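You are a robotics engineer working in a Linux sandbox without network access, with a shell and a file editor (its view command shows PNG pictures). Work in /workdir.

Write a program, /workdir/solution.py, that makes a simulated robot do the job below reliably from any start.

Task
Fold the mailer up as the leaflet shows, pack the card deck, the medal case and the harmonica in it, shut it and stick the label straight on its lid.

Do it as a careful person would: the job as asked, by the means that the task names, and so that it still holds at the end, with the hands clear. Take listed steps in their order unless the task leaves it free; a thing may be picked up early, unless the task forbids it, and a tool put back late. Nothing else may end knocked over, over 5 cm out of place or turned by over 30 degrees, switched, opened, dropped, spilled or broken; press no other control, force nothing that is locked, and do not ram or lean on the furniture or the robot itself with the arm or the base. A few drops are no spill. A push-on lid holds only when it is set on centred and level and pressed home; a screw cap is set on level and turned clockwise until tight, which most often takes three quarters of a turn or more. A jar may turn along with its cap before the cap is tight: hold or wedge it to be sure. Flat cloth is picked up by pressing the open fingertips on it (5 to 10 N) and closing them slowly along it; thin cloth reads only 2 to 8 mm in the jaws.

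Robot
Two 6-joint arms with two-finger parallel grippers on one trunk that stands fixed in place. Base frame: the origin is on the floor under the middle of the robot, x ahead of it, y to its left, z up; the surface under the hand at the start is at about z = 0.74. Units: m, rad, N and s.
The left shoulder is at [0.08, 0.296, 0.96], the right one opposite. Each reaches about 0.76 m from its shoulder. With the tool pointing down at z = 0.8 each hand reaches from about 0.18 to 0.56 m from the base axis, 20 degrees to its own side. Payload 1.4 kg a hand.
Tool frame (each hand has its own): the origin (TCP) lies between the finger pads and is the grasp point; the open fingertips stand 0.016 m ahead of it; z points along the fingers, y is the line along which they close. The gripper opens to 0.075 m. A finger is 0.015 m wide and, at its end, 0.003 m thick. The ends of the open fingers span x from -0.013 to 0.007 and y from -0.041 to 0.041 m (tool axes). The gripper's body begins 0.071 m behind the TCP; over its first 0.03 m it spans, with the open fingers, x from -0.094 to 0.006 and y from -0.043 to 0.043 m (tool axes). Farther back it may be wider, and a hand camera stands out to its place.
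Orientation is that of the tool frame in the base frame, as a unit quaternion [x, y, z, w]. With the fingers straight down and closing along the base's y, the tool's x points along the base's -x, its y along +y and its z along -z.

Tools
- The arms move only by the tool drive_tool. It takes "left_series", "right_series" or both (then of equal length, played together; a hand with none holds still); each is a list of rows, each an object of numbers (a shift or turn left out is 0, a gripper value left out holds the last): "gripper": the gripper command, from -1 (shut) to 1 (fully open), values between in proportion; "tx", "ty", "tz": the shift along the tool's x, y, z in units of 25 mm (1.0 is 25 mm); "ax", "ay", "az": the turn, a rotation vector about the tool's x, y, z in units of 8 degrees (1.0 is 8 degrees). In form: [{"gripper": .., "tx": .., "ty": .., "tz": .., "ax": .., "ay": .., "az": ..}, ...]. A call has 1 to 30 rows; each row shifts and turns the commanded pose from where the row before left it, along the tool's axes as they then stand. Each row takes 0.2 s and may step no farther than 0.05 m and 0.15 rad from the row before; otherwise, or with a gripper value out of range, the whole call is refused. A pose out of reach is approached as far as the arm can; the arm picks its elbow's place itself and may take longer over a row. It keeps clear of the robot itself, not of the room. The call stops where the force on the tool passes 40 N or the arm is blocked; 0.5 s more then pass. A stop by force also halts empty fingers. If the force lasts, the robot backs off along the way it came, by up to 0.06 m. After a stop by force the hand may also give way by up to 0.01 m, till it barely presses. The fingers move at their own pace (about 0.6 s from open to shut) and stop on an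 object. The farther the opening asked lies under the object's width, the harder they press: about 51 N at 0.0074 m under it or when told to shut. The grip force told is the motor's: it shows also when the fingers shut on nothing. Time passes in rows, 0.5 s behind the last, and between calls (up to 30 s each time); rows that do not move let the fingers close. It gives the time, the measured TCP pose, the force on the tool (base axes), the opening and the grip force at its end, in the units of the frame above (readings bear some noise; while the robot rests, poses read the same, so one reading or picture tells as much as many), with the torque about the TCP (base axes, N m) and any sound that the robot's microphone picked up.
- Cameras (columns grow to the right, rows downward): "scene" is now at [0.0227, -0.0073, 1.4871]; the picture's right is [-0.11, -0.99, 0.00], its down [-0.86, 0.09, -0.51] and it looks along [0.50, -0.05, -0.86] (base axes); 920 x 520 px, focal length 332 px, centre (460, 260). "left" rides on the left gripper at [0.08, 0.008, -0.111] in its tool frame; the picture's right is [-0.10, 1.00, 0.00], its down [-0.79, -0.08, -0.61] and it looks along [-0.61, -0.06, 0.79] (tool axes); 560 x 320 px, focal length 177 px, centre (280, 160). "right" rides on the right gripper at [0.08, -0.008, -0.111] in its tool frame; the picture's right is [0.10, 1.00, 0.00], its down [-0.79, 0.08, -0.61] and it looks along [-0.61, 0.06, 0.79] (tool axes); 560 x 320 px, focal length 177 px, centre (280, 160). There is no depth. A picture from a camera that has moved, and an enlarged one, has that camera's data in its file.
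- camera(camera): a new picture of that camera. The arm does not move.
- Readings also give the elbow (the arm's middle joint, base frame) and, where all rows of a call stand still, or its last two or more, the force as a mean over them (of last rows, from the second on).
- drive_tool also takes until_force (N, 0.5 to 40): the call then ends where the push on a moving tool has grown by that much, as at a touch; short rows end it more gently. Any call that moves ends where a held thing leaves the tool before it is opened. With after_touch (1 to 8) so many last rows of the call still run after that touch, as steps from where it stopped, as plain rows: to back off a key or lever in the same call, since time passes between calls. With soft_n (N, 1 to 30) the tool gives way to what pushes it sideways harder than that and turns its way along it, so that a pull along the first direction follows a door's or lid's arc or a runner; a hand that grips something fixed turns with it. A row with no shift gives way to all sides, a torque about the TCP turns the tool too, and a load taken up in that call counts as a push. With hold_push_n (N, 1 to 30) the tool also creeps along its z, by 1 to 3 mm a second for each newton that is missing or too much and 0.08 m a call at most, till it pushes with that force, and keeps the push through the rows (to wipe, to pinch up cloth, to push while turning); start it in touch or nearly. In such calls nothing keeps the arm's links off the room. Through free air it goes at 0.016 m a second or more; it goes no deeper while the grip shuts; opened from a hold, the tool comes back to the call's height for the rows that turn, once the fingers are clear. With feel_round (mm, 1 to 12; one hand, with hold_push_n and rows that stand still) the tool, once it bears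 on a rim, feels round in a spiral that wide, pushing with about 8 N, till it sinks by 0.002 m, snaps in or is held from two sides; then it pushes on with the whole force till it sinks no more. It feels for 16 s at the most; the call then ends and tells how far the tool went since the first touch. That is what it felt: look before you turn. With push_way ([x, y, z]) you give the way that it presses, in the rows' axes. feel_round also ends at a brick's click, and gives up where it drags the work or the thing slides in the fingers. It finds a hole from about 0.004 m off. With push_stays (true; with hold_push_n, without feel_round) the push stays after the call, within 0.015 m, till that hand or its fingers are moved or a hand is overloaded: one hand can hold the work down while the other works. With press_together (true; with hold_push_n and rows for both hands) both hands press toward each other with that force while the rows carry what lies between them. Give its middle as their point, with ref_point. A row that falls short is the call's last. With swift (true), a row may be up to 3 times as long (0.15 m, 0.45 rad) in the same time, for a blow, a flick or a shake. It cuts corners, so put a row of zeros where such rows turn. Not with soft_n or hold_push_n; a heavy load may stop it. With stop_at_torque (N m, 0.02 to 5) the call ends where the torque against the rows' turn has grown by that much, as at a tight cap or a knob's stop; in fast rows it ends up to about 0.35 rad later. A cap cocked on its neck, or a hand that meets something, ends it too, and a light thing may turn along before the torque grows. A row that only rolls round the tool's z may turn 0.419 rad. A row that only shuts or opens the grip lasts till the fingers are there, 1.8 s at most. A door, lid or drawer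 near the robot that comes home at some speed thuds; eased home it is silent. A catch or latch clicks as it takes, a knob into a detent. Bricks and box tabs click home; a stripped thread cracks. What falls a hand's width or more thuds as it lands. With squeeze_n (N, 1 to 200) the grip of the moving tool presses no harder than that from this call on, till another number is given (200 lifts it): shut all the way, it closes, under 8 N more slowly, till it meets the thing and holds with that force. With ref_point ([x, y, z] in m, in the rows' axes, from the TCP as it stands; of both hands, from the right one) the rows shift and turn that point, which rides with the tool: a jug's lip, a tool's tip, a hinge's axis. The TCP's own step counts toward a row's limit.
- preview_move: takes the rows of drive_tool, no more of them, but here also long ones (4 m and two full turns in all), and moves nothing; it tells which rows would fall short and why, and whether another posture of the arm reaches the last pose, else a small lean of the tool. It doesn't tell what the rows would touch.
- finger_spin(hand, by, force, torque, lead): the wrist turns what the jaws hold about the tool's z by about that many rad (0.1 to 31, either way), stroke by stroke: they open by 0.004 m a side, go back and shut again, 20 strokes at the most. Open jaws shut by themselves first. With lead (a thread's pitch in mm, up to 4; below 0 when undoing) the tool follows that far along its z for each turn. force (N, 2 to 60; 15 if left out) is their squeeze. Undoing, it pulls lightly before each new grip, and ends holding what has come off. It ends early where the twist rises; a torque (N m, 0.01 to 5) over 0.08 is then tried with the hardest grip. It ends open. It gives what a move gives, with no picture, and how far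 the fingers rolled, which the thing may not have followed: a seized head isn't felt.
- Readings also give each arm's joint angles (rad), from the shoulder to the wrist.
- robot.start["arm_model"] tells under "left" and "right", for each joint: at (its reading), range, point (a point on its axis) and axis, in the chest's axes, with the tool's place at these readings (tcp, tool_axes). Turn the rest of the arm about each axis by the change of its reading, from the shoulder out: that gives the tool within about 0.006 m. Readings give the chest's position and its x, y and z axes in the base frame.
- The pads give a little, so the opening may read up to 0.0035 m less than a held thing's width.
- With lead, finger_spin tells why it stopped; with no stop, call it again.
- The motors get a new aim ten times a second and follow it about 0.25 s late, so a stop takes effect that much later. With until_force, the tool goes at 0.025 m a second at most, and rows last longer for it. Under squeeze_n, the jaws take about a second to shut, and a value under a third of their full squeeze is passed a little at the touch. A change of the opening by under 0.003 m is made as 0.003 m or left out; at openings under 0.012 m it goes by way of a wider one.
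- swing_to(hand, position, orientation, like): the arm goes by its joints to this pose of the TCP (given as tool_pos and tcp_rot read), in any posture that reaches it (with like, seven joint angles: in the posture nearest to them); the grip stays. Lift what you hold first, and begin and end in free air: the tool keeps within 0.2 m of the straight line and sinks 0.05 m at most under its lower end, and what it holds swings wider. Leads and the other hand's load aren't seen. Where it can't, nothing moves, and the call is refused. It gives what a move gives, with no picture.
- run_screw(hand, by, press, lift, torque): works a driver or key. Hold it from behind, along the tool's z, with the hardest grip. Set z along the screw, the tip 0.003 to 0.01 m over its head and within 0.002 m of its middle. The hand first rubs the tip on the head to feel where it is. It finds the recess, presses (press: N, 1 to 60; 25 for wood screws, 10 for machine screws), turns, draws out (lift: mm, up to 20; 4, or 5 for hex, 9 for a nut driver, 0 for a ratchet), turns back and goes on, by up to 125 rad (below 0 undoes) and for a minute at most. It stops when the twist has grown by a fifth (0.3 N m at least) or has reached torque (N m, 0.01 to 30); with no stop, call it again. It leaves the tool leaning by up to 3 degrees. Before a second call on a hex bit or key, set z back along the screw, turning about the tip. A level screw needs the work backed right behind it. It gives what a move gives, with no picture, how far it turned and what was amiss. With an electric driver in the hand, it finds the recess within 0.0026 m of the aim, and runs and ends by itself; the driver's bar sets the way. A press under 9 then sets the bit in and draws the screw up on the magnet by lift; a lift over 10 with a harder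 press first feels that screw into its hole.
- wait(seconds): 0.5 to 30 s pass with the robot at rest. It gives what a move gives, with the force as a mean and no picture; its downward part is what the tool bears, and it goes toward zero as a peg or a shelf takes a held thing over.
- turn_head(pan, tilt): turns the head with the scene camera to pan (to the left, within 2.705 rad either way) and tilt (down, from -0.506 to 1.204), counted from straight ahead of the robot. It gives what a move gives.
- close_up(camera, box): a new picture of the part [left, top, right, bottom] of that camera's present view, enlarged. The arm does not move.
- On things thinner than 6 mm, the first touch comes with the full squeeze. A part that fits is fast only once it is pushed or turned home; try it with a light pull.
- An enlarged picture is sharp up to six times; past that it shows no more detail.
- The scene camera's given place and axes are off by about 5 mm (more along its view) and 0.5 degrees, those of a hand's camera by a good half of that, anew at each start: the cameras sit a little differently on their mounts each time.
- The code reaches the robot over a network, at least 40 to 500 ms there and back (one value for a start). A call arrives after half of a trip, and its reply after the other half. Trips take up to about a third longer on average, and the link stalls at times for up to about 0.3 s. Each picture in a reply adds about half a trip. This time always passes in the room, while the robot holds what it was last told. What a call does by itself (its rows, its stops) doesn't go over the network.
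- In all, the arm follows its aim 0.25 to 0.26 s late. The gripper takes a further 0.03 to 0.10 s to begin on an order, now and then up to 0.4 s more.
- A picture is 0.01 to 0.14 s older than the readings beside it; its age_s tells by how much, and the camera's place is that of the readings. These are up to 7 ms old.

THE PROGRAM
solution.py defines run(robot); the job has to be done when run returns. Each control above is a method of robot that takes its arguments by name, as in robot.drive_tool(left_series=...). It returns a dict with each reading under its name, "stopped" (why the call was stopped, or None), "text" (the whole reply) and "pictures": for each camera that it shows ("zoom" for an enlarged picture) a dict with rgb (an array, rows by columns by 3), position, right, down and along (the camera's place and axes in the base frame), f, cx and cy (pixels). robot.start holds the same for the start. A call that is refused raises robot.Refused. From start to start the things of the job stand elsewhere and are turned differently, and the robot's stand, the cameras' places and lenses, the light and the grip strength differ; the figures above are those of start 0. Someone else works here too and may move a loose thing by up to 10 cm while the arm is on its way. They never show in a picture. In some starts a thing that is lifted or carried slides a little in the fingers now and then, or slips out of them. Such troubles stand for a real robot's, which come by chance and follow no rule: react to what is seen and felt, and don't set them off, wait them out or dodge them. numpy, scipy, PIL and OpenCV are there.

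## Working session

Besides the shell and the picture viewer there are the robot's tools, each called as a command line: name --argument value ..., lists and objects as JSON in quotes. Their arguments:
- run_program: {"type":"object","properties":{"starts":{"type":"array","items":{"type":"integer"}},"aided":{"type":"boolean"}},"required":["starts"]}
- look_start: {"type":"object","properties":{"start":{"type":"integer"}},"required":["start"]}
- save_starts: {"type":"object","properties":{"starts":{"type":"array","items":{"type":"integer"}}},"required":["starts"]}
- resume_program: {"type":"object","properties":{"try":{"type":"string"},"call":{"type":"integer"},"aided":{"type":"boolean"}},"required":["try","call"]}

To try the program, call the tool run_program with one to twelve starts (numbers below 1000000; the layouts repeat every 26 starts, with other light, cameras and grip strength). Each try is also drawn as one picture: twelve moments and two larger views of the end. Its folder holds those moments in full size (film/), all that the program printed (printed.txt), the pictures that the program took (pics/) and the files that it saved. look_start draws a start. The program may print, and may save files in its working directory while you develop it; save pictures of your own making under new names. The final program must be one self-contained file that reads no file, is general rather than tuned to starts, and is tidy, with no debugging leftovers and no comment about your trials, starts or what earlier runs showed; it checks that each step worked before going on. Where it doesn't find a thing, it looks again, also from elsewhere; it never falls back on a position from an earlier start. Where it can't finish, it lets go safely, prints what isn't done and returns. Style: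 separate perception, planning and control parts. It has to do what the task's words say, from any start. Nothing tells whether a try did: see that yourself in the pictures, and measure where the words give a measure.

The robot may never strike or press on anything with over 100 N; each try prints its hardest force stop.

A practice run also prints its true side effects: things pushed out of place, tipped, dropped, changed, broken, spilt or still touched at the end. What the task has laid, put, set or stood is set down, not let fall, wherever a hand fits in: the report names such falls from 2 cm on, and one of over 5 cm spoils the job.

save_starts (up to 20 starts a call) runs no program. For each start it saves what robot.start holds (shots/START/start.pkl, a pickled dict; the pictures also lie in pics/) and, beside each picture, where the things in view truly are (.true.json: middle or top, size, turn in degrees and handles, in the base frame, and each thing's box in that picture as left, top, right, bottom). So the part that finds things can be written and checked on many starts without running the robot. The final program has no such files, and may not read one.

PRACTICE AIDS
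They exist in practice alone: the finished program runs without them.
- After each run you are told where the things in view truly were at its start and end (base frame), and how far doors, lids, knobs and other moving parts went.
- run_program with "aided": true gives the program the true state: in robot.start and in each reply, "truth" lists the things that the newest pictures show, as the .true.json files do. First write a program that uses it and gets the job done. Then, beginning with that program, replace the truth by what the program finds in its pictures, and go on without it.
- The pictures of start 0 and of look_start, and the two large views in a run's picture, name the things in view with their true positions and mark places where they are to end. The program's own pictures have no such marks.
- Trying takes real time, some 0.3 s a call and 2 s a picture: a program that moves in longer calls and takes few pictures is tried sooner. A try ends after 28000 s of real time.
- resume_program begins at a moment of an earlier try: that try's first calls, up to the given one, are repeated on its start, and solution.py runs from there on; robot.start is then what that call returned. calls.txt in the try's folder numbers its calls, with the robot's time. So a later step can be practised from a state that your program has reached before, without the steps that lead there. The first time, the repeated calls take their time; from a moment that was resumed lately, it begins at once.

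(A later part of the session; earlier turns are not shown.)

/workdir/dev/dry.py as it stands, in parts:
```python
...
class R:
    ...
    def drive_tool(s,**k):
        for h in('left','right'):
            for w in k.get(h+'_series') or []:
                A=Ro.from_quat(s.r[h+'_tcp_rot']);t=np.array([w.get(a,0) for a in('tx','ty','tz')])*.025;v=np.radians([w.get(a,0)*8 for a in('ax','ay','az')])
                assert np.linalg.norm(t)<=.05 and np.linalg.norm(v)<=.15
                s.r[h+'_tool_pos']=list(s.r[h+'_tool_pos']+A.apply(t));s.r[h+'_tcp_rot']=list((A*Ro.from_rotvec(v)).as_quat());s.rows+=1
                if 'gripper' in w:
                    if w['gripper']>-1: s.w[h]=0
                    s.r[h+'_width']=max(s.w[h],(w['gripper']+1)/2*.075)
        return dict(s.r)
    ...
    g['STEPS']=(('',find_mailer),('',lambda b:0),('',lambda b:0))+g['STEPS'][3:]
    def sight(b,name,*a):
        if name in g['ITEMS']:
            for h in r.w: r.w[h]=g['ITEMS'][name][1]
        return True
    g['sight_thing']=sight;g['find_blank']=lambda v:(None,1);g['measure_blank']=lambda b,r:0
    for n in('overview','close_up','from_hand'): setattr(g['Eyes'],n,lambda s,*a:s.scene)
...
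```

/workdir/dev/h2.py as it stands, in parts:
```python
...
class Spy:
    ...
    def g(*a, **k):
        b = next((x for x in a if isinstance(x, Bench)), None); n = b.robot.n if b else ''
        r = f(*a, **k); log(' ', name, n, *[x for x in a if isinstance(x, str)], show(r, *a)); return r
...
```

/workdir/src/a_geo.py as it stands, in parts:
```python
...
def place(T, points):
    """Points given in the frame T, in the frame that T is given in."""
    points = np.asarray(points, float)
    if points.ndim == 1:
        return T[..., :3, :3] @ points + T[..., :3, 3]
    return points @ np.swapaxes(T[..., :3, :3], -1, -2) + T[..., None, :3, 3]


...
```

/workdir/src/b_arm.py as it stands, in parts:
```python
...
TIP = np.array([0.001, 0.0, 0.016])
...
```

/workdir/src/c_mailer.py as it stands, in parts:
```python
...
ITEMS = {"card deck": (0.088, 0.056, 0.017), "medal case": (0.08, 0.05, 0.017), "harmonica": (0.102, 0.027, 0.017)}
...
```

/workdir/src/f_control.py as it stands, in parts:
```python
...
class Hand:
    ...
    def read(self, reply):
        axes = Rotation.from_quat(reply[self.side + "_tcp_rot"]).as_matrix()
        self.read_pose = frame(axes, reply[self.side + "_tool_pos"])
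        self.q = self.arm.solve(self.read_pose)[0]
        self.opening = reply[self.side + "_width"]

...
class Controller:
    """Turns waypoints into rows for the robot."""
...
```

```bash
cd /workdir; cat src/d1_view.py src/d2_track.py src/d3_things.py
```

```text
# ======================================================================
# Perception: pictures
# ======================================================================

class View:
    """A picture and its camera, with the pixels sorted by colour."""

    def __init__(self, picture, correction=np.eye(4), tint=None):
        axes = Rotation.from_matrix(np.transpose([picture[name] for name in ("right", "down", "along")])).as_matrix()
        self.stated = frame(axes, picture["position"])
        self.pose = correction @ self.stated
        self.f, self.centre = picture["f"], np.array([picture["cx"], picture["cy"]]) - 0.5
        self.size = np.array(picture["rgb"].shape[1::-1])
        logs = np.log(cv2.GaussianBlur(picture["rgb"].astype(np.float32), (0, 0), 0.8) + 6)
        self.light = logs[..., 1]
        chroma = logs[..., ::2] - logs[..., 1:2]
        self.tint = self.table_tint(chroma) if tint is None else tint
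        self.red, self.blue = np.moveaxis(chroma - self.tint.astype(np.float32), -1, 0)
        self.cardness = np.clip((self.red - 0.04) / 0.2, 0, 1)
        self.table = (np.abs(self.red) < 0.06) & (self.blue < 0.1) & (self.blue > -0.6)
        self.card = (self.red > 0.17) & (self.red < 0.4 - 0.15 * self.blue) & (self.blue < -0.07)
        ground = self.light[(self.table & (self.blue < 0.05)) | self.card]
        self.ground_light = np.median(ground if len(ground) else self.light)

    @property
    def eye(self):
        return self.pose[:3, 3]

    def table_tint(self, chroma):
        """The table's colour: of the two common hues where the table must be, the card's is the redder."""
        spots = np.stack(np.meshgrid(np.arange(0.3, 0.7, 0.008), np.arange(-0.55, 0.55, 0.008), TABLE_Z), -1)
        values, light = (self.sample(image, spots.reshape(-1, 3), np.nan) for image in (chroma, self.light))
        values = values[(values.sum(1) < -0.1) & (light > np.nanpercentile(np.r_[light, 0], 80) - 0.6)]
        if len(values) < 50:
            return np.zeros(2)
        support = np.sum(np.all(np.abs(values[::5, None] - values) < [0.02, 0.05], axis=-1), axis=1)
        least_red = values[::5][support > support.max() / 5, 0].min()
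        return np.median(values[values[:, 0] < least_red + 0.1], axis=0)

    def pixels(self, points):
        local = (points - self.eye) @ self.pose[:3, :3]
        return self.centre + self.f * local[..., :2] / np.maximum(local[..., 2:], 1e-4)

    def rays(self, pixels):
        local = np.concatenate([(pixels - self.centre) / self.f, np.ones_like(pixels[..., :1])], -1)
        return local @ self.pose[:3, :3].T

    def at_height(self, pixels, z):
        rays = self.rays(np.asarray(pixels, float))
        return self.eye + rays * ((z - self.eye[2]) / np.minimum(rays[..., 2:], -1e-3))

    def sample(self, image, points, outside=0):
        """The image's values where the points show in it."""
        pixels = np.clip(self.pixels(points), -9, 9999).astype(np.float32).reshape(-1, 2)
        grid = np.resize(pixels, (len(pixels) // 512 + 1, 512, 2))
        values = cv2.remap(image.astype(np.float32, copy=False), grid, None, cv2.INTER_LINEAR,
                           borderValue=(outside,) * 4)
        return values.reshape(-1, *image.shape[2:])[:len(pixels)].reshape(points.shape[:-1] + image.shape[2:])

    def scale(self, point):
        """Pixels to a metre at a point's distance."""
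        return self.f / np.linalg.norm(point - self.eye)

    def known(self, width):
        """Pixels that show card or table and are at least `width` pixels away from anything else."""
        plain = cv2.morphologyEx((self.card | self.table).astype(np.uint8), cv2.MORPH_CLOSE, disc(width))
        return cv2.erode(plain, disc(width)).astype(np.float32)


def disc(radius):
    return cv2.getStructuringElement(cv2.MORPH_ELLIPSE, (2 * round(radius) + 1,) * 2)


def peaks(profiles, offsets):
    """Where each profile peaks, near peaks being preferred, and how high."""
    index = np.clip(np.argmax(profiles * (1 - 0.5 * (offsets / offsets[-1]) ** 2), axis=1), 1, len(offsets) - 2)
    before, top, after = (profiles[np.arange(len(index)), index + k] for k in (-1, 0, 1))
    shift = np.clip((before - after) / np.minimum(2 * (before - 2 * top + after), -1e-9), -1, 1)
    return offsets[index] + shift * (offsets[1] - offsets[0]), np.where((top >= before) & (top >= after), top, 0)


def robust_step(rates, misses, weights, softness, pull, spread):
    """Least-squares change of some numbers that minds outliers little; the prior wants the change `pull`."""
    change = np.zeros(len(spread))
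    for _ in range(4):
        trust = weights / (1 + ((misses - rates @ change) / softness) ** 2)
        information = rates.T * trust @ rates + np.diag(spread ** -2.0)
        change = np.linalg.solve(information, rates.T @ (trust * misses) + pull / spread ** 2)
    return change, information


# ======================================================================
# Perception: the shape of the mailer
# ======================================================================

PANEL_CORNERS = np.array([panel.corners[np.minimum(np.arange(8), len(panel.corners) - 1)] for panel in PANELS.values()])


def lineage(name):
    return [] if name == "base" else [name] + lineage(PANELS[name].parent)


FINE_SPREAD = np.array([0.004, 0.004, 2.5] + [6] * len(CREASES))
CARRIES = np.array([[crease in lineage(name) for crease in CREASES] for name in PANELS])


def stacked_frames(numbers):
    return np.stack(list(Mailer.of(numbers).frames().values()), -3)


def nearness(frames, eye, rays):
    """For rays from the eye, one over the multiple of the ray at which it first meets the card; else 0."""
    corners = place(frames, PANEL_CORNERS) - eye
    heights = dot(corners[..., 0, :], frames[..., :3, 2])[..., None] + 1e-9
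    sides = np.cross(corners, np.roll(corners, -1, -2)) * np.sign(heights)[..., None]
    planes = np.concatenate([(frames[..., :3, 2] / heights)[..., None, :], sides], -2).swapaxes(-2, -3)
    planes = planes.reshape(*planes.shape[:-3], -1, 3).astype(np.float32)
    values = planes @ np.swapaxes(rays, -1, -2).astype(np.float32)
    values = values.reshape(*values.shape[:-2], 9, len(PANELS), -1)
    return np.where(values[..., 1:, :, :].min(-3) >= 0, values[..., 0, :, :], 0).max(-2)


class Evidence:
    """What one view says about the mailer: where edges run, and where card or table shows."""

    def __init__(self, view, middle):
        self.view = view
        millimetre = float(view.scale(middle)) / 1000
        blur = max(0.8 * millimetre, 0.8)
        known = view.known(max(2.5 * millimetre, 2.5))
        tensor = 0
        for image, gain in ((view.light, 1.0), (view.cardness, 0.4)):
            smooth = cv2.GaussianBlur(image, (0, 0), blur) * gain * 2.5 * blur
            dx, dy = (cv2.Sobel(smooth, cv2.CV_32F, *order) / 8 for order in ((1, 0), (0, 1)))
            tensor = tensor + np.dstack([dx * dx, dx * dy, dy * dy]) * known[..., None]
        self.sharp = np.dstack([cv2.GaussianBlur(tensor, (0, 0), blur), known])
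        capped = tensor / (1 + (tensor[..., :1] + tensor[..., 2:]) / 0.04)
        self.soft = np.dstack([cv2.GaussianBlur(capped, (0, 0), 3 * blur) * 2, known])
        self.cell = max(round(7 * millimetre), 4)
        step = max(round(10 * millimetre), 8)
        rows, columns = np.nonzero((view.card | view.table)[::step, ::step] & (known[::step, ::step] > 0))
        rays = view.rays(np.c_[columns, rows] * float(step))
        near = np.linalg.norm(np.cross(unit(rays), middle - view.eye), axis=1) < 0.33
        self.rays, self.is_card = rays[near], view.card[rows * step, columns * step][near]

    def rims(self, frames):
        """The rims' points, the ways across them, how much each one counts and how well its flutes show."""
        T = frames[..., RIM.panel, :3, :]
        points, along, out = ((T[..., :3] @ v[..., None])[..., 0] for v in (RIM.points, RIM.along, RIM.out))
        points, normal = points + T[..., 3], T[..., 2]
        toward = unit(self.view.eye - points)
        face_only = (dot(out, toward) < 0) | ~RIM.cut
        points = points + normal * (face_only * np.sign(dot(normal, toward)) * CARD / 2)[..., None]
        rays = points - self.view.eye
        seen = nearness(frames, self.view.eye, rays) < 1 + 0.004 / np.linalg.norm(rays, axis=-1)
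        across = np.cross(along, toward)
        weights = np.linalg.norm(across, axis=-1) * seen * np.where(RIM.cut, 1, 0.5) * RIM.plain
        return points, unit(across), weights, np.where(face_only, 0, np.clip(3 * dot(out, toward), 0, 1))

    def contrast(self, tensor, points, across):
        """The step in brightness or colour across the rims, and whether the picture tells."""
        n = unit(self.view.pixels(points + 0.001 * across) - self.view.pixels(points))
        xx, xy, yy, known = np.moveaxis(self.view.sample(tensor, points), -1, 0)
        return np.sqrt(np.maximum(xx * n[..., 0] ** 2 + 2 * xy * n[..., 0] * n[..., 1] + yy * n[..., 1] ** 2, 0)), known

    def wrong_pixels(self, frames):
        return np.sum((nearness(frames, self.view.eye, self.rays) > 0) != self.is_card, axis=-1)

    def score(self, frames, tensor):
        """How well each of a stack of shapes explains the view; a bit of an edge earns its credit only once."""
        points, across, weights, fluted = self.rims(frames)
        step, known = self.contrast(tensor, points, across)
        merit = weights * known * (0.8 + 0.7 * fluted) * (np.tanh(step / (0.13 + 0.17 * fluted)) - 0.4)
        cells = (np.clip(self.view.pixels(points), 0, self.view.size) // self.cell).astype(int)
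        credit = np.zeros((len(frames), *(self.view.size // self.cell + 1)))
        np.maximum.at(credit, (np.arange(len(frames))[:, None], cells[..., 0], cells[..., 1]), merit)
        return credit.sum((1, 2)) + np.minimum(merit, 0).sum(1) - self.wrong_pixels(frames)

    def edges(self, mailer, frames, reach):
        """Rates of the rims' places by the mailer's numbers, how far off the edges lie, and their weights."""
        points, across, weights, _ = self.rims(frames)
        keep = weights > 0.1
        points, across, weights = points[keep], across[keep], weights[keep]
        offsets = np.linspace(-reach, reach, 21)
        step, known = self.contrast(self.sharp, points[:, None] + offsets[:, None] * across[:, None], across[:, None])
        misses, heights = peaks(step, offsets)
        axes = np.array([EZ] + [T[:3, :3] @ PANELS[name].axis for name, T in zip(CREASES, frames[1:])])
        pivots = np.array([mailer.pose[:3, 3]] + [place(T, PANELS[name].hinge) for name, T in zip(CREASES, frames[1:])])
        turns = dot(np.cross(axes, points[:, None] - pivots), across[:, None]) * np.radians(1)
        turns[:, 1:] *= CARRIES[RIM.panel[keep]]
        return np.c_[across[:, :2], turns], misses, weights * known[:, 10] * np.clip((heights - 0.04) / 0.1, 0, 1)


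def settle(evidence, numbers, expected, spread):
    """Pull the mailer's rims onto the nearest edges; gives the numbers and their uncertainties."""
    for reach in (0.009, 0.007, 0.005, 0.004, 0.003, 0.003):
        found = [e.edges(Mailer.of(numbers), stacked_frames(numbers), reach) for e in evidence]
        rates, misses, weights = (np.concatenate(column) for column in zip(*found))
        change, information = robust_step(rates, misses, weights / 0.002 ** 2, reach / 3, expected - numbers, spread)
        numbers = numbers + change
    return numbers, np.sqrt(np.diag(np.linalg.inv(information)))


def fit_mailer(views, mailer, spread):
    """The shape that best explains the views, near an expected one.

    Gives the shape, the uncertainties of its numbers and the share of the card's pixels that it gets wrong."""
    evidence = [Evidence(view, mailer.point(0, 0, 0.04)) for view in views]
    expected = mailer.numbers()
    random = np.random.default_rng(0)

    def scores(numbers, kind):
        frames = stacked_frames(numbers)
        penalty = np.sum(np.log1p(((numbers - expected) / spread) ** 2), axis=-1)
        return sum(e.score(frames, getattr(e, kind)) for e in evidence) - 1.5 * penalty

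    def distinct(pool, count):
        kept = []
        for numbers in pool:
            if len(kept) < count and all(np.any(np.abs(numbers - other) > FINE_SPREAD) for other in kept):
                kept.append(numbers)
        return np.array(kept)

    loose = spread > FINE_SPREAD
    best = expected[None]
    for turn in range(6 if loose.any() else 0):
        parents = best[(len(best) * random.random(40 + 20 * loose.sum()) ** 2).astype(int)]
        fresh = expected + spread * random.normal(size=parents.shape)
        nudged = parents + spread * random.normal(size=parents.shape) * 0.6 ** turn / 2
        redraw = random.random(parents.shape) < (1.3 / loose.sum() if turn else 1)
        pool = np.r_[best, np.where(loose, np.where(redraw, fresh, nudged), parents)]
        best = distinct(pool[np.argsort(-scores(pool, "soft"))], 8)
    fits = [settle(evidence, numbers, expected, spread) for numbers in distinct([expected, *best], 7)]
    numbers, doubt = fits[np.argmax(scores(np.array([fit[0] for fit in fits]), "sharp"))]
    wrong = sum(e.wrong_pixels(stacked_frames(numbers)) for e in evidence)
    return Mailer.of(numbers), doubt, wrong / max(1, sum(e.is_card.sum() for e in evidence))


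# ======================================================================
# Perception: things on the table
# ======================================================================

def rectangle(width, depth, middle=(0, 0)):
    return np.array([(-1, -1), (1, -1), (1, 1), (-1, 1)]) * [width / 2, depth / 2] + middle


def plane_map(view, image, plane, half, step):
    """An image resampled on a plane, within `half` of the plane's origin; rows run along y, columns along x."""
    x, y = (np.arange(-round(h / step), round(h / step) + 1) * step for h in half)
    return view.sample(image, place(plane, np.stack(np.meshgrid(x, y, 0.0), -1)[:, :, 0]))


def painted(polygons, radius, step):
    """A square map that is 1 inside the polygons."""
    middle = round(radius / step)
    canvas = np.zeros((2 * middle + 1,) * 2, np.uint8)
    for polygon in polygons:
        cv2.fillConvexPoly(canvas, np.round((polygon / step + middle) * 16).astype(np.int32), 255, cv2.LINE_AA, 4)
    return canvas.astype(np.float32) / 255


def match_shape(view, plane, half, yaws, step, shape, inside, around, band):
    """Where a shape lies on a plane: (x, y, yaw) in the plane's frame, and a score up to 1.

    `shape` gives convex polygons for a yaw; `inside` and `around` are images that are 1 where a pixel
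    fits the shape or the band around it, -1 where it does not and 0 where it tells nothing."""
    radius = max(np.linalg.norm(polygon, axis=1).max() for polygon in shape(0)) + band + 0.02
    maps = [plane_map(view, image, plane, np.add(half, round(radius / step) * step), step) for image in (inside, around)]
    best = (np.zeros(3), -np.inf)
    for yaw in yaws:
        body = painted(shape(yaw), radius, step)
        ring = cv2.dilate(body, disc(band / step)) - body
        score = sum(cv2.matchTemplate(image, part / part.sum() / 2, cv2.TM_CCORR) for image, part in zip(maps, (body, ring)))
        if score.max() > best[1]:
            rows, columns = np.nonzero(score > score.max() - 0.003)
            best = (np.r_[(np.array([columns.mean(), rows.mean()]) - np.array(score.shape[::-1]) // 2) * step, yaw], score.max())
    return best


def spun(polygon, yaw):
    return polygon @ turned(EZ, yaw)[:2, :2].T


def signed(fits, misfits):
    return fits.astype(np.float32) - misfits


def find_blank(view):
    """The flat blank's rough place, and a score."""
    def shape(yaw):
        return [spun(panel.corners[:, :2], yaw) for panel in PANELS.values()]

    agreement = signed(view.card, view.table)
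    (x, y, yaw), score = match_shape(view, level(0.42, 0, 0), (0.3, 0.45), range(0, 360, 3), 0.006, shape,
                                     agreement, -agreement, 0.025)
    return Mailer(0.42 + x, y, wrap(yaw)), score


def hidden_by(view, mailer, blocks):
    """The pixels that show the mailer or one of the blocks."""
    canvas = np.zeros(view.light.shape, np.uint8)
    solids = [block.corners() for block in blocks]
    if mailer:
        solids += [place(T, PANELS[name].corners) for name, T in mailer.frames().items()]
    for corners in solids:
        if np.all((corners - view.eye) @ view.pose[:3, 2] > 0.01):
            cv2.fillConvexPoly(canvas, cv2.convexHull(view.pixels(corners).astype(np.int32)), 1)
    return cv2.dilate(canvas, disc(1)) > 0


def item_pixels(view, name):
    if name == "card deck":
        mask = (view.blue > 0.55) & (view.red < 0)
    elif name == "medal case":
        mask = view.red > 0.75 - 0.15 * np.minimum(view.blue, 0)
    else:
        mask = ~view.table & (view.light > view.ground_light - 0.55) & (view.blue < 0.4) & (view.red < 0.6)
    return mask.astype(np.uint8)


def find_item(view, name, middle, half, hidden, floor=TABLE_Z):
    """An item that lies flat within `half` of `middle`, and a score."""
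    size = np.array(ITEMS[name])
    z = floor + size[2] / 2
    mask = item_pixels(view, name)
    width = view.scale(np.r_[middle[:2], z]) * 0.003
    mask = cv2.morphologyEx(mask, cv2.MORPH_CLOSE, disc(max(width, 1))) > 0
    ground = view.table
    if name == "harmonica":
        mask &= ~hidden
    else:
        ground = ground | view.card
    where, yaws = np.array(middle[:2], float), np.arange(0, 180, 6)
    for step in (0.004, 0.0015):
        lean = (where - view.eye[:2]) * size[2] / 2 / (view.eye[2] - z)

        def shape(yaw):
            top = spun(rectangle(*size[:2]), yaw)
            return [cv2.convexHull(np.r_[top + lean, top - lean].astype(np.float32))[:, 0]]

        agreement = signed(mask, ground & ~mask)
        found, score = match_shape(view, level(*where, 0, z), half, yaws, step, shape, agreement, -agreement, 0.008)
        where, yaws, half = where + found[:2], found[2] + np.arange(-8, 9), (0.012, 0.012)
    return Block((*where, z), found[2], size), score


def label_pixels(view):
    paper = (np.abs(view.red - 0.07) < 0.1) & (np.abs(view.blue - 0.18) < 0.14) & ~view.table
    return paper & (view.light > view.ground_light + 0.3)


def find_label(view, plane, half, yaws, ground):
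    """The label's frame, if it lies in `plane` with `ground` pixels around it, and a score."""
    width = view.scale(plane[:3, 3]) * 0.005
    white = cv2.morphologyEx(label_pixels(view).astype(np.uint8), cv2.MORPH_CLOSE, disc(max(width, 1))) > 0
    inside, around = signed(white, ground & ~white), signed(ground & ~white, white)
    for step in (0.003, 0.001):
        found, score = match_shape(view, plane, half, yaws, step, lambda yaw: [spun(rectangle(*LABEL), yaw)],
                                   inside, around, 0.008)
        plane, yaws, half = plane @ level(*found, 0), np.arange(-5, 5.1, 0.5), (0.008, 0.008)
    return plane, score


def find_feeder(view, middle, half):
    """The frame of the label on its feeder, whose overhanging end lies toward -y, and a score."""
    feeder = (view.blue > 0.11) & (view.red < 0.13) & (view.light < view.ground_light - 0.3)
    label, score = find_label(view, level(*middle[:2], 0, LABEL_Z), half, np.arange(0, 180, 4), feeder | view.table)
    ends = [np.mean(plane_map(view, feeder, label @ level(0, y, 0, 0), (0.04, 0.012), 0.003)) for y in (0.08, -0.08)]
    return label @ level(0, 0, 180 * (ends[1] > ends[0]), 0), min(score, max(ends))


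def find_table(view):
    """The part of the table top that is seen, as a panel, and how far ahead it is free of the leaflet."""
    plane, half, step = level(0.55, 0, 0), np.array([0.5, 0.9]), 0.005
    green = plane_map(view, view.table & (view.light > view.ground_light - 0.7), plane, half, step) > 0.5
    count, labels = cv2.connectedComponents(cv2.morphologyEx(green.astype(np.uint8), cv2.MORPH_OPEN, disc(2)))
    patches = [np.argwhere(labels == k)[:, ::-1] * step - half + plane[:2, 3] for k in range(1, count)]
    spots = np.concatenate([patch for patch in patches if len(patch) > max(map(len, patches)) / 8])
    table = Panel(cv2.approxPolyDP(cv2.convexHull(spots.astype(np.float32)), 0.004, True)[:, 0])
    depths = [spots[np.abs(spots[:, 1] - y) < 0.03, 0].max(initial=0) for y in np.arange(-0.2, 0.3, 0.02)]
    return table, max(np.percentile(depths, 15), 0.72)
```

```bash
cd /workdir; cat > dev/dryfix.py <<'EOF'
_grip=Controller.grip
def grip(s,side,force):
    if force==12:
        p=place(s.hands[side].pose,TIP);bl=BENCH[0].room.blocks
        s.robot._r.w[side]=ITEMS[min((n for n in ITEMS if n in bl),key=lambda n:np.linalg.norm(bl[n].centre-p))][1]
    _grip(s,side,force)
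Controller.grip=grip
BENCH=[];_mb=make_bench
def make_bench(r): BENCH.append(_mb(r));return BENCH[0]
EOF
python3 - <<'EOF'
s=open('/workdir/dev/dry.py').read()
a=s.index('    def sight(b');b=s.index("    g['sight_thing']")
s=s[:a]+"    sight=lambda *a:True\n"+s[b:]
s=s.replace("if w['gripper']>-1: s.w[h]=0","if (w['gripper']+1)/2*.075>s.w[h]+.002 and s.r[h+'_width']<=s.w[h]: s.w[h]=0")
open('/workdir/dev/dry.py','w').write(s)
EOF
dev/mk all; time python3 dev/dry.py "[12,1]" 'FAILED|File|Setback|Error|plan_|LOOK'; cat dev/mock.py
```

```text
12 rows 1400 t12 90  w0.00 BW=80 LBE=80|plan_pokes  left m11|LOOK 85 0.400 0.036 -90  w0.00 BW=80 LFE=80|LOOK 92 0.400 0.036 -90  w0.00 BW=85 LBE=85|LOOK 97 0.400 0.036 -90  w0.00 LOW=25 LWT=6 LIW=6|LOOK 101 0.400 0.036 -90  w0.00 LOW=50 LWT=48 LIW=15|LOOK 109 0.400 0.036 -90  w0.00 LOW=85 LWT=85 LIW=85|LOOK 117 0.400 0.036 -90  w0.00 LOW=85 LWT=85 LIW=85|LOOK 125 0.400 0.036 -90  w0.00 LOW=85 LWT=85 LIW=85|FAILED 125 Traceback (most recent call last):|File "solution.py", line 2327, in go|File "solution.py", line 2230, in <lambda>|File "solution.py", line 2217, in fold_side|Setback: the left side does not lock
1 rows 1446 t13  w0.00 BW=80 LBE=80|plan_pokes  left m11|LOOK 102 0.400 0.036 -90  w0.00 BW=80 LFE=80|LOOK 109 0.400 0.036 -90  w0.00 BW=85 LBE=85|LOOK 114 0.400 0.036 -90  w0.00 LOW=25 LWT=6 LIW=6|LOOK 118 0.400 0.036 -90  w0.00 LOW=50 LWT=48 LIW=15|LOOK 126 0.400 0.036 -90  w0.00 LOW=85 LWT=85 LIW=85|LOOK 134 0.400 0.036 -90  w0.00 LOW=85 LWT=85 LIW=85|LOOK 142 0.400 0.036 -90  w0.00 LOW=85 LWT=85 LIW=85|FAILED 142 Traceback (most recent call last):|File "solution.py", line 2327, in go|File "solution.py", line 2230, in <lambda>|File "solution.py", line 2217, in fold_side|Setback: the left side does not lock
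import u,numpy as np
def mock_bench(g,S):
    st=u.start(S);T=u.truth(S)
    class R: start=st
    b=g['Bench'](R);r=b.room;Block=g['Block'];Z=.74
    r.table,depth=g['find_table'](b.eyes.scene);t=T['mailer'];r.mailer=g['Mailer'](*t['centre'][:2],t['yaw'])
    c=r.table.corners;r.table=g['Panel']([(x,y) for x,y in ((c[:,0].min(),c[:,1].min()),(1,c[:,1].min()),(1,c[:,1].max()),(c[:,0].min(),c[:,1].max()))])
    right,left=np.percentile(r.table.corners[:,1],[0,100])
    r.blocks.update({"leaflet": Block((max(depth,.74) + 0.1, 0, Z), 0, (0.2, 2, 0.5)),"left end": Block((0.5, max(left, 0.5) + 0.12, Z), 0, (2, 0.2, 2)),"right end": Block((0.5, min(right, -0.5) - 0.15, Z), 0, (2, 0.2, 0.2))})
    t=T['label'];b.label=g['level'](*t['centre'][:2],t['yaw'],.815);r.blocks['feeder']=g['feeder_under'](b.label)
    for n,s in g['ITEMS'].items(): r.blocks[n]=Block((*T[n]['centre'][:2],Z+.0085),T[n]['yaw'],s)
    return b
real	0m27.028s
user	0m25.937s
sys	0m1.230s
```

```bash
cd /workdir; cat exp/p3.py; echo -----; cat exp/p4.py; echo ------; cat exp/p5.py
```

```text
PAD = np.array([-.002, 0, .009])
def grasps(item):
    out = []
    for flip in (0, 180):
        for tilt in (-30, -15, 0, 12, 24, 36, 48):
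            A = aimed(-EZ, turned(EZ, flip) @ EX) @ turned(EY, -tilt); low = (A @ (TIP_CORNERS - PAD).T)[2].min()
            out.append(frame(A, EZ * (.003 - item.size[2] / 2 - low) - A @ PAD))
    return np.array(out)
def rate_poses(room, side, T, opening, lift, skip):
    arm = room.hands[side].arm; shape = T.shape[:-2]; T = T.reshape(-1, 4, 4); score = np.full(len(T), .02)
    for up in (0, lift / 2, lift):
        q, slack = arm.reach(frame(T[:, :3, :3], T[:, :3, 3] + up * EZ)); score = np.minimum(score, slack * .08); live = score > 0
        if live.any():
            g = room.gaps(side, q[live], opening, skip=[*skip, 'arm']); g.pop('table')
            score[live] = np.minimum(score[live], np.min([np.minimum(*p) for p in g.values()], 0))
    return score.reshape(shape)
def plan_transfer(room, side, name, places, under=()):
    item = room.blocks[name]; G = grasps(item); skip = [name, 'base', *under]
    pick = rate_poses(room, side, item.pose @ G, WIDE_OPEN, .03, skip)
    put = rate_poses(room, side, places[:, None] @ G, item.size[1] + .012, .09, skip)
    score = np.minimum(pick, put) + .1 * (pick + put) - .01 * abs(places[:, None, 2, 1]); k, g = np.unravel_index(score.argmax(), score.shape)
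    log('   check transfer', name, side, k, g, mm(pick[g]), mm(put[k, g]), np.round(inverse(room.mailer.pose) @ places[k], 2)[:3, :2].T.ravel())
    return G[g], places[k]
def held(T, **k): return Waypoint(T[:3, :3], place(T, PAD), PAD, **k)
def transfer(b, side, name, G, to):
    c = b.c; item = b.room.blocks[name]; h = b.hands[side]; w = held(item.pose @ G, opening=WIDE_OPEN)
    b.travel(side, w.but(.035 * EZ)); c.move(side, w); b.st(side, 'at item'); c.grip(side, 12); b.st(side, 'gripped'); w = w.but(opening=0)
    b.room.blocks.pop(name); a, d = item.size[0] / 2 - .01, item.size[1] / 2 - .01; I = inverse(G)
    h.arm.load = capsule_spheres([(5, place(I, [-a, y, 0]), place(I, [a, y, 0]), .012) for y in (-d, d)])
    c.move(side, w.but(.03 * EZ)); b.st(side, 'lifted'); w = held(to @ G, opening=0)
    b.travel(side, w.but(EZ * (TABLE_Z + .11 - to[2, 3]))); c.move(side, w.but(.01 * EZ), pace=.012); c.move(side, w, w.but(force=-2 * EZ), pace=.005); b.st(side, 'set')
    h.arm.load = NO_LOAD; w = w.but(opening=item.size[1] + .012); c.settings = {'squeeze_n': 200}
    c.move(side, *[w.but(force=-1 * EZ)] * 3, w.but(EZ * (TABLE_Z + .11 - to[2, 3])), pace=.012)
    b.room.blocks[name] = Block(to[:3, 3], np.degrees(np.arctan2(to[1, 0], to[0, 0])), item.size)
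def pack(b):
    under = []
    for k, (name, side) in enumerate((('card deck', 'left'), ('medal case', 'left'), ('harmonica', 'right'))):
        m = b.m; yaws = [a for a in range(0, 360, 15) if name != 'harmonica' or abs(wrap(a, 180)) < 50]
        half = b.room.blocks[name].size[1] / 2; most = np.degrees(.0035 / half)
        places = np.array([m.pose @ frame(turned(EZ, a) @ turned(EX, r), (0, .0, .0015 + .0085 + .017 * k + half * abs(np.sin(np.radians(r))))) for a in yaws for r in (0, most, -most)])
        if k == 2: park(b, 'left')
        transfer(b, side, name, *plan_transfer(b.room, side, name, places, under)); under.append(name)
    park(b, 'right'); b.look('packed', half=.15); log([(n, b.robot.T[n]['centre'], b.robot.T[n]['yaw']) for n in under]); b.save('packed')
-----
def bites(points, ways):
    """Tool poses in the flat blank's axes that bite a panel at points, pointing along ways (deg)."""
    return np.array([frame(A, np.array([*p, 0]) - A @ PAD) for p in points for a in ways for d in [turned(EZ, a) @ EX] for f in (1, -1) for A in [aimed(d, f * np.cross(EZ, d))]])
def plan_clamp(room, side, panel, G, states, others=(), down=0, opening=.024):
    arm = room.hands[side].arm; score = np.full(len(G), .025); why = np.zeros(len(G), object)
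    def cut(live, v, name):
        idx = np.flatnonzero(live); why[idx[v < score[idx]]] = name; score[idx] = np.minimum(score[idx], v)
    for k, m in enumerate(states):
        q, slack = arm.reach(m.frames()[panel] @ G); cut(score > -9, slack * .08, 'slack%d' % k); live = score > min(0, np.sort(score)[-8:][0] - 1e-9); q = q[live]
        qc = q - down * arm.jacobian(q, PAD)[:, 2] / JOINT_STIFFNESS; o = opening if k == 0 else .003
        for n, (f, r) in room.gaps(side, q, o, mailer=m, skip=['arm', panel]).items(): cut(live, np.minimum(f + .008, r), n + str(k))
        cut(live, room.gaps(side, q, o, mailer=m, skip=['arm'])['mailer'][1] + .01, 'palm')
        for a in (q, qc): cut(live, room.robot_margin(side, a, others), 'robot')
    k = np.argmax(score); log('   check clamp', side, panel, mm(score[k]), why[k], mm(place(G[k], PAD)), np.round(G[k][:3, 2], 2), np.round(G[k][:3, 0], 2))
    return G[k], score[k]
def biting(m, panel, G, **k): return held(m.frames()[panel] @ G, **k)
def clamp(b, side, panel, G, down=0, opening=.024):
    w = biting(b.m, panel, G, opening=opening)
    b.travel(side, w.but(-.04 * w.axes[:, 2])); b.c.move(side, w, pace=.012); b.c.move(side, *[w.but(opening=0)] * 4, w.but(opening=0, force=-down * EZ)); b.st(side, 'clamp')
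def unclamp(b, side, opening=.024):
    w = b.hands[side].goal.but(force=0 * EZ); b.c.move(side, w, *[w.but(opening=opening)] * 3, w.but(-.05 * w.axes[:, 2], opening=opening), pace=.012)
def front_bites(side): return bites([(SIGN[side] * x, -.114) for x in (.035, .05, .065)], range(30, 151, 15))
def wing_touches(m, P, top):
    name = P + ' lid wing'; a = m.angles[name]; l0 = m.angles['lid']
    T = sweep(m, name, (SIGN[P] * .138, .188), np.r_[a - 20, np.linspace(a, top, 19)], .14, a - 5, lambda x: {'lid': l0 + 7 * np.cos(np.radians(x)) * np.clip((x - a) / 14, 0, 1)}); T[0].mailer = m
    return T
def fold_wing(b, P, top=152, hold=10):
    name = P + ' lid wing'; m = b.m; path, margin = plan_pokes(b.room, P, wing_touches(m, P, top)); I = inverse(m.pose)[:3, :3]; see = dict(half=.16, at=(SIGN[P] * .05, .03, .11))
    log('   check wing', name, 'margin %.3f' % margin, [np.round(I @ w.axes[:, 2], 1).tolist() for w in path[::6]])
    b.travel(P, path[0]); b.c.move(P, *path[:10], pace=.01); b.look(**see, need={name: 70}); b.c.move(P, *path[10:], pace=.01); b.st(P, 'wing end'); b.look(**see, need={name: top}); b.c.wait(hold)
    w = path[len(path) // 2].but(force=0 * EZ)
    b.c.move(P, *[p.but(force=0 * EZ) for p in path[:len(path) // 2:-2]], w, w.but(-.04 * w.axes[:, 2]), pace=.015)
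    b.look('rest', **see, need={name: 90}); assume(b, **{name: 90})
def crank_tuck(b, P, top=150, hold=10):
    m = b.m; s = SIGN[P]; a = m.angles['tuck flap']; st = [m.folded({'tuck flap': x}) for x in np.linspace(a, top, 6)]; see = dict(half=.16, at=(0, .03, .15))
    G, _ = plan_clamp(b.room, P, 'tuck flap', bites([(s * x, y) for x in (.062, .068) for y in (.275, .287, .297)], [90 + s * d for d in range(60, 181, 10)]), st, None)
    clamp(b, P, 'tuck flap', G); path = [biting(m.folded({'tuck flap': x}), 'tuck flap', G, opening=0) for x in np.linspace(a, top, 16)]
    b.c.move(P, *path, pace=.012); b.st(P, 'cranked'); b.look(**see, need={'tuck flap': top}); b.c.wait(hold)
    b.c.move(P, *path[:8:-1], pace=.012); unclamp(b, P); b.look('rest', **see, need={'tuck flap': 85}); assume(b, tuck_flap=85)
------
def clamp2(b, grips, opening=.024, force=200):
    """grips: side -> (panel, G)"""
    W = {s: biting(b.m, *g, opening=opening) for s, g in grips.items()}
    for s, w in W.items(): b.travel(s, w.but(-.04 * w.axes[:, 2]))
    b.c.follow(.012, **{s: [w] + [w.but(opening=0)] * 4 for s, w in W.items()})
    for s in W: b.st(s, 'clamp')
def unclamp2(b, sides, opening=.024):
    W = {s: b.hands[s].goal.but(force=0 * EZ) for s in sides}
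    b.c.follow(.012, **{s: [w] + [w.but(opening=opening)] * 3 + [w.but(-.05 * w.axes[:, 2], opening=opening)] for s, w in W.items()})
def crank_wings(b, top=105, rest=52):
    m = b.m; see = dict(half=.17, at=(0, .03, .11)); grips = {}
    for s in SIDES: grips[s] = (s + ' lid wing', bites([(SIGN[s] * .132, .205)], [90 + SIGN[s] * 125])[int(s == 'left')])
    way = lambda s, a: biting(m.folded({s + ' lid wing': a}), *grips[s], opening=0, force=-3 * EZ)
    log('   check arms', b.room.robot_margin('right', b.hands['right'].arm.reach(way('right', top).pose)[0], postures(b, 'left', [way('left', rest)], 1)))
    clamp2(b, grips); b.c.follow(.012, **{s: [way(s, m.angles[s + ' lid wing'])] for s in SIDES})
    for s in SIDES:
        b.c.move(s, *[way(s, a) for a in np.linspace(m.angles[s + ' lid wing'], top, 12)], pace=.012); b.st(s); b.look('cranked', **see, need={s + ' lid wing': top})
        b.c.move(s, *[way(s, a) for a in np.linspace(top, rest, 6)], pace=.012)
    b.room.mailer = m.folded({s + ' lid wing': rest for s in SIDES}); unclamp2(b, SIDES)
    b.look('rest', **see, need={s + ' lid wing': 55 for s in SIDES}); assume(b, left_lid_wing=55, right_lid_wing=55)
def crank_tuck(b, P, top=114, back=32, hold=10):
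    m = b.m; s = SIGN[P]; H = OTHER[P]; a = m.angles['tuck flap']; l0 = m.angles['lid']; see = dict(half=.17, at=(0, .03, .13))
    st = [m.folded({'tuck flap': a + (top - a) * t, 'lid': l0 - back * t}) for t in np.linspace(0, 1, 16)]
    G, _ = plan_clamp(b.room, P, 'tuck flap', bites([(s * .055, .294)], [270 - s * d for d in range(30, 51, 5)]), st[::3], [])
    path = [biting(x, 'tuck flap', G, opening=0, force=-2 * EZ) for x in st]
    K, _ = plan_clamp(b.room, H, 'front wall', front_bites(H), [m], postures(b, P, path, 4), 10); clamp(b, H, 'front wall', K, 10)
    clamp2(b, {P: ('tuck flap', G)})
    b.c.move(P, *path, pace=.012); b.st(P, 'cranked'); b.look(**see, need={'tuck flap': top}); b.c.wait(hold)
    end = m.folded({'tuck flap': 62}); b.c.move(P, biting(end, 'tuck flap', G, opening=0), pace=.012); b.room.mailer = end; unclamp2(b, [P]); unclamp(b, H); b.look('rest', **see, need={'tuck flap': 60}); assume(b, tuck_flap=60)
def corner_path(m, P, camera, top=102, lid=66):
    name = P + ' lid wing'; s = SIGN[P]; l0 = m.angles['lid']; path, states = [], []
    for out, lift, l in [(.055, .008, l0), (.03, .008, l0), (.015, .008, l0), (0, .008, l0)] + [(0, -.002, x) for x in np.linspace(l0, lid, 9)]:
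        st = m.folded({name: top, 'lid': l}); F = st.frames(); side = F['lid'][:3, 0] * s
        low = place(F[name], [s * .113, .217, -CARD / 2]); high = place(F['tuck flap'], [s * .062, .26, -CARD / 2]); y = unit(low - high)
        z = -side + m.way(0, 1, 0) * .25; z = unit(z - y * (y @ z)); A = aimed(z, camera * np.cross(y, z)); opening = np.linalg.norm(low - high)
        path.append(Waypoint(A, low + side * out + F['lid'][:3, 1] * lift, fingertip(A, y, opening), opening, -side * 1.2 * (out == 0) - EZ * 1.2 * np.clip((l - l0) / 12, 0, 1)))
        states.append(st.folded({name: max(m.angles[name], np.degrees(np.arccos(np.clip(out / .026 - .21, -1, 1))))}))
    return path, states
def carry_lid(b):
    m = b.m; see = dict(half=.17, at=(0, .03, .11)); paths = {}; need = {s + ' lid wing': 95 for s in SIDES}
    for s in SIDES:
        options = [corner_path(m, s, c) for c in (1, -1)]
        for o in options: b.check2(s, *o)
        paths[s] = max(options, key=lambda o: b.hands[s].arm.reach(np.array([w.pose for w in o[0]]))[1].min())[0]; b.check(s, *paths[s])
    for s in SIDES: b.travel(s, paths[s][0])
    for part in (slice(0, 5), slice(5, 9), slice(9, 13)):
        b.c.follow(.008, **{s: p[part] for s, p in paths.items()}); b.st('left'); b.st('right'); b.look(**see, need=need)
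    b.c.wait(12); b.c.follow(.008, **{s: [p[-2].but(force=0 * EZ), p[-4].but(force=0 * EZ)] + [p[-4].but(m.way(SIGN[s], 0, .5) * d, force=0 * EZ) for d in (.012, .05)] for s, p in paths.items()}); b.look('rest', **see, need=need); assume(b, lid=40, left_lid_wing=89, right_lid_wing=89)
def straddle_path(m, P, x=.0, tilt=25, camera=1):
    l0, t0 = m.angles['lid'], m.angles['tuck flap']; s = SIGN[P]; path, states = [], []; l1 = max(l0, 44)
    for k, lid, tuck, t, lift, f in ramp([(0, l0, t0, .04, .006, 0), (8, l0, t0 + 4, .04, 0, 1), (30, l1, 85, .04, 0, 4), (60, l1 + 3, 117, .04, 0, 4), (80, 64, 117, .04, 0, 5)], 5):
        st = m.folded({'lid': lid, 'tuck flap': tuck}); F = st.frames()
        front = place(F['tuck flap'], [s * x, .2469 + t, -CARD / 2 - lift]); rear = place(F['lid'], [s * x, .2469 - .04, -CARD / 2 - lift - np.interp(tuck, [70, 90], [.003, 0])])
        y = unit(front - rear); A = aimed(np.cross(m.way(1, 0, 0), y), m.way(camera * s, 0, 0)) @ turned(EY, -tilt); opening = min(WIDE_OPEN, np.linalg.norm(front - rear))
        path.append(Waypoint(A, front, fingertip(A, y, opening) + EX * .005 * np.clip(tilt / 10, -1, 1), opening, -f * EZ)); states.append(st)
    return path, states
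def tuck_in(b, P):
    m = b.m; see = dict(half=.15, at=(0, -.01, .08)); options = [straddle_path(m, P, 0, t, c) for t, c in ((30, 1),)]
    for o in options: b.check2(P, *o); log('   check', np.round(inverse(m.pose)[:3, :3] @ o[0][0].axes[:, 2], 2))
    path, st = options[0]; b.check(P, *path); b.travel(P, path[0].but(-.04 * path[0].axes[:, 2]))
    for part in np.array_split(np.arange(len(path)), 5):
        b.c.move(P, *[path[i] for i in part], pace=.006); b.st(P, 'nom %d %d' % (st[part[-1]].angles['lid'], st[part[-1]].angles['tuck flap'])); b.look(**see, need={'tuck flap': st[part[-1]].angles['tuck flap']})
    w = path[-1].but(force=0 * EZ); w = w.but(point=TIP, target=place(w.pose, TIP)); b.c.move(P, w.but(opening=.07), w.but(.05 * EZ, opening=.07), pace=.008); b.look('rest', **see); assume(b, lid=64, tuck_flap=105)
def press_home(b, P, hold=20):
    m = b.m; see = dict(half=.15, at=(0, -.01, .08)); l0 = m.angles['lid']
    T = sweep(m, 'lid', (0, .228), np.r_[l0 - 12, np.linspace(l0, 90, 6)], .5, l0 - 5); T[0].mailer = m
    path, margin = plan_pokes(b.room, P, T, keys=2); log('   check', margin); b.travel(P, path[0]); b.c.move(P, *path, pace=.008); b.st(P); b.look('pressed', **see)
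    b.c.wait(hold); b.st(P); b.c.move(P, path[-1].but(force=0 * EZ), path[-1].but(.06 * EZ, force=0 * EZ)); b.look('rest', **see); assume(b, lid=90, tuck_flap=90)
def resync(b, side):
    h = b.hands[side]; before = h.arm.solve(h.command)[0] - h.q; t = b.robot.last['time']
    b.c.take(b.robot.swing_to(hand=side, position=[float(v) for v in h.command[:3, 3]], orientation=[float(v) for v in Rotation.from_matrix(h.command[:3, :3]).as_quat()]))
    log('resync', side, mm(before), mm(h.arm.solve(h.command)[0] - h.q), b.robot.last['time'] - t)
def tuck_touches(m, x=.01, t=.036):
    l0, t0 = m.angles['lid'], m.angles['tuck flap']; T = []; l1 = max(l0, 40)
    for k, lid, tuck in ramp([(-10, l0, t0 - 25), (0, l0, t0), (15, l0, t0 + 15), (50, l1 + 2, 118), (80, 66, 118)], 5):
        st = m.folded({'lid': lid, 'tuck flap': tuck}); F = st.frames()['tuck flap']; n = .14 / t * np.clip((tuck - t0) / (118 - t0), 0, 1)
        along = (.16 * np.clip((lid - l0) / 10, 0, 1) - n * (t + .115 * np.cos(np.radians(tuck)))) / .11
        T.append(Touch(place(F, [x, .2469 + t, -CARD / 2]), F[:3, 2], F[:3, 2] * n + F[:3, 1] * along, st.folded({'tuck flap': max(tuck, t0)})))
    return T
def tuck_in(b, P):
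    m = b.m; see = dict(half=.15, at=(0, -.01, .08)); H = OTHER[P]; s = SIGN[H]; T = tuck_touches(m, -s * .01); inward = m.way(-s, 0, 0)
    hold = Waypoint(aimed(leaning(inward, 40), inward), m.point(s * .094, -.048, .0755), (-.009, 0, .011), 0, -9 * EZ); b.check(H, hold)
    path, margin = plan_pokes(b.room, P, T, keys=4, others=postures(b, H, [hold], 1)); log('   check tuck', margin, [np.round(inverse(m.pose)[:3, :3] @ w.axes[:, 2], 1).tolist() for w in path[::6]])
    free = hold.but(force=0 * EZ); b.travel(H, free.but(.02 * EZ - .01 * inward)); resync(b, H); b.c.move(H, free, hold); b.st(H, 'hold')
    b.travel(P, path[0]); b.st(P); resync(b, P); b.st(P)
    for part in np.array_split(np.arange(len(path)), 5):
        a = T[part[-1]].mailer.angles; b.c.move(P, *[path[i] for i in part], pace=.006); b.st(P, 'nom %d %d' % (a['lid'], a['tuck flap'])); b.look(**see, need={'tuck flap': a['tuck flap']})
    w = path[-1].but(force=0 * EZ); b.c.follow(.008, **{P: [w, w.but(-.02 * w.axes[:, 2]), w.but(-.05 * w.axes[:, 2])], H: [hold, free, free.but(.02 * EZ - .03 * inward)]}); b.look('rest', **see); assume(b, lid=64, tuck_flap=105)
def straddle_path(m, P, tilt=32):
    l0, t0 = m.angles['lid'], m.angles['tuck flap']; s = SIGN[P]; path, states = [], []; l1 = max(l0 + 8, 42)
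    def axes(y): return aimed(np.cross(m.way(1, 0, 0), y), m.way(s, 0, 0)) @ turned(EY, -tilt)
    for k, lid, tuck, clear, f in ramp([(-5, l0, t0 - 12, .003, 0), (5, l0, t0 + 5, .006, .5), (30, l0 + 7, 98, .004, 2), (50, l1, 121, 0, 2.5), (70, 63, 121, 0, 2.5)], 5):
        st = m.folded({'lid': lid, 'tuck flap': tuck}); F = st.frames()
        front = place(F['tuck flap'], [0, .2469 + .037, -CARD / 2]); rear = place(F['lid'], [0, .2469 - .036, -CARD / 2 - clear])
        y = unit(front - rear); y = m.way(0, -1, 0) if y[2] > 0 else y; A = axes(y); opening = min(WIDE_OPEN, np.linalg.norm(front - rear))
        path.append(Waypoint(A, front, fingertip(A, y, opening) + EX * .005, opening, -f * EZ)); states.append(st.folded({'tuck flap': max(tuck, t0)}))
    for lid, opening, f in ((64, .055, 2.5), (68, .07, 3), (75, .07, 4), (82, .07, 5), (90, .07, 7)):
        st = m.folded({'lid': lid, 'tuck flap': np.interp(lid, [64, 90], [106, 90])}); y = m.way(0, -1, 0); A = axes(y)
        path.append(Waypoint(A, place(st.frames()['lid'], [0, .2469 - .036, -CARD / 2]), fingertip(A, -y, opening) + EX * .005, opening, -f * EZ)); states.append(st)
    return path, states
def tuck_in(b, P):
    m = b.m; see = dict(half=.15, at=(0, -.01, .08)); path, st = straddle_path(m, P); b.check2(P, path, st); b.check(P, *path)
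    b.travel(P, path[0].but(.015 * EZ)); resync(b, P); n = len(path)
    for part in np.split(np.arange(n), [n - 14, n - 9, n - 5, n - 3]):
        b.c.move(P, *[path[i] for i in part], pace=.006); b.st(P, 'nom %d %d' % (st[part[-1]].angles['lid'], st[part[-1]].angles['tuck flap'])); b.look(**see, need={'tuck flap': st[part[-1]].angles['tuck flap']})
    b.save('pressing'); w = path[-1].but(force=0 * EZ); b.c.move(P, w, w.but(.05 * EZ), pace=.008); b.look('rest', **see); assume(b, lid=85, tuck_flap=95)
def straddle_path(m, P, tilt=32, t=.035):
    l0, t0 = m.angles['lid'], m.angles['tuck flap']; s = SIGN[P]; path, states = [], []; l1 = max(l0 + 8, 40); top = 122
    def axes(y): return aimed(np.cross(m.way(1, 0, 0), y), m.way(s, 0, 0)) @ turned(EY, -tilt)
    for k, lid, tuck, clear, drive in ramp([(-5, l0, t0 - 14, .004, 0), (5, l0, t0 + 5, .008, 0), (30, l0 + 6, 98, .012, .4), (50, l1, top, .012, .7), (60, l1 + 8, top, .004, 1), (80, 66, top, .003, 1.2)], 5):
        st = m.folded({'lid': lid, 'tuck flap': tuck}); F = st.frames()
        front = place(F['tuck flap'], [0, .2469 + t, -CARD / 2]); rear = place(F['lid'], [0, .2469 - .036, -CARD / 2 - clear])
        y = unit(front - rear); y = m.way(0, -1, 0) if y[2] > 0 else y; A = axes(y); opening = min(WIDE_OPEN, np.linalg.norm(front - rear))
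        force = F['tuck flap'][:3, 2] * .125 / t * np.clip((tuck - t0) / (top - t0), 0, 1) + F['lid'][:3, 2] * 2 * drive
        path.append(Waypoint(A, front, fingertip(A, y, opening) + EX * .005, opening, force)); states.append(st.folded({'tuck flap': max(tuck, t0)}))
    for lid, opening, f in ((64, .055, 2.5), (68, .07, 3), (75, .07, 4), (82, .07, 5), (90, .07, 7)):
        st = m.folded({'lid': lid, 'tuck flap': np.interp(lid, [64, 90], [106, 90])}); y = m.way(0, -1, 0); A = axes(y)
        path.append(Waypoint(A, place(st.frames()['lid'], [0, .2469 - .034, -CARD / 2]), fingertip(A, -y, opening) + EX * .005, opening, -f * EZ)); states.append(st)
    return path, states
def tuck_in(b, P):
    m = b.m; see = dict(half=.15, at=(0, -.01, .08)); path, st = straddle_path(m, P); b.check2(P, path, st); b.check(P, *path); H = OTHER[P]; s = SIGN[H]; inward = m.way(-s, 0, 0)
    hold = Waypoint(aimed(leaning(inward, 40), inward), m.point(s * .096, -.05, .0755), (-.007, 0, .013), 0, -9 * EZ); free = hold.but(force=0 * EZ)
    log('   check arms', min(b.room.robot_margin(P, q, postures(b, H, [hold], 1)) for q, _ in postures(b, P, path, 8)), [int(w.opening * 1e3) for w in path])
    b.travel(H, free.but(.02 * EZ - .01 * inward)); resync(b, H); b.c.move(H, free, hold); b.st(H, 'hold')
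    b.travel(P, path[0].but(.015 * EZ)); resync(b, P); n = len(path)
    for k, part in enumerate(np.split(np.arange(n), [n - 15, n - 11, n - 8, n - 5, n - 3])):
        if k == 4: b.c.move(H, free, free.but(.02 * EZ - .04 * inward))
        b.c.move(P, *[path[i] for i in part], pace=.006); b.st(P, 'nom %d %d' % (st[part[-1]].angles['lid'], st[part[-1]].angles['tuck flap'])); b.look(**see, need={'tuck flap': st[part[-1]].angles['tuck flap']})
    b.save('pressing'); w = path[-1].but(force=0 * EZ); b.c.move(P, w, w.but(.05 * EZ), pace=.008); b.look('rest', **see); assume(b, lid=85, tuck_flap=95)
```

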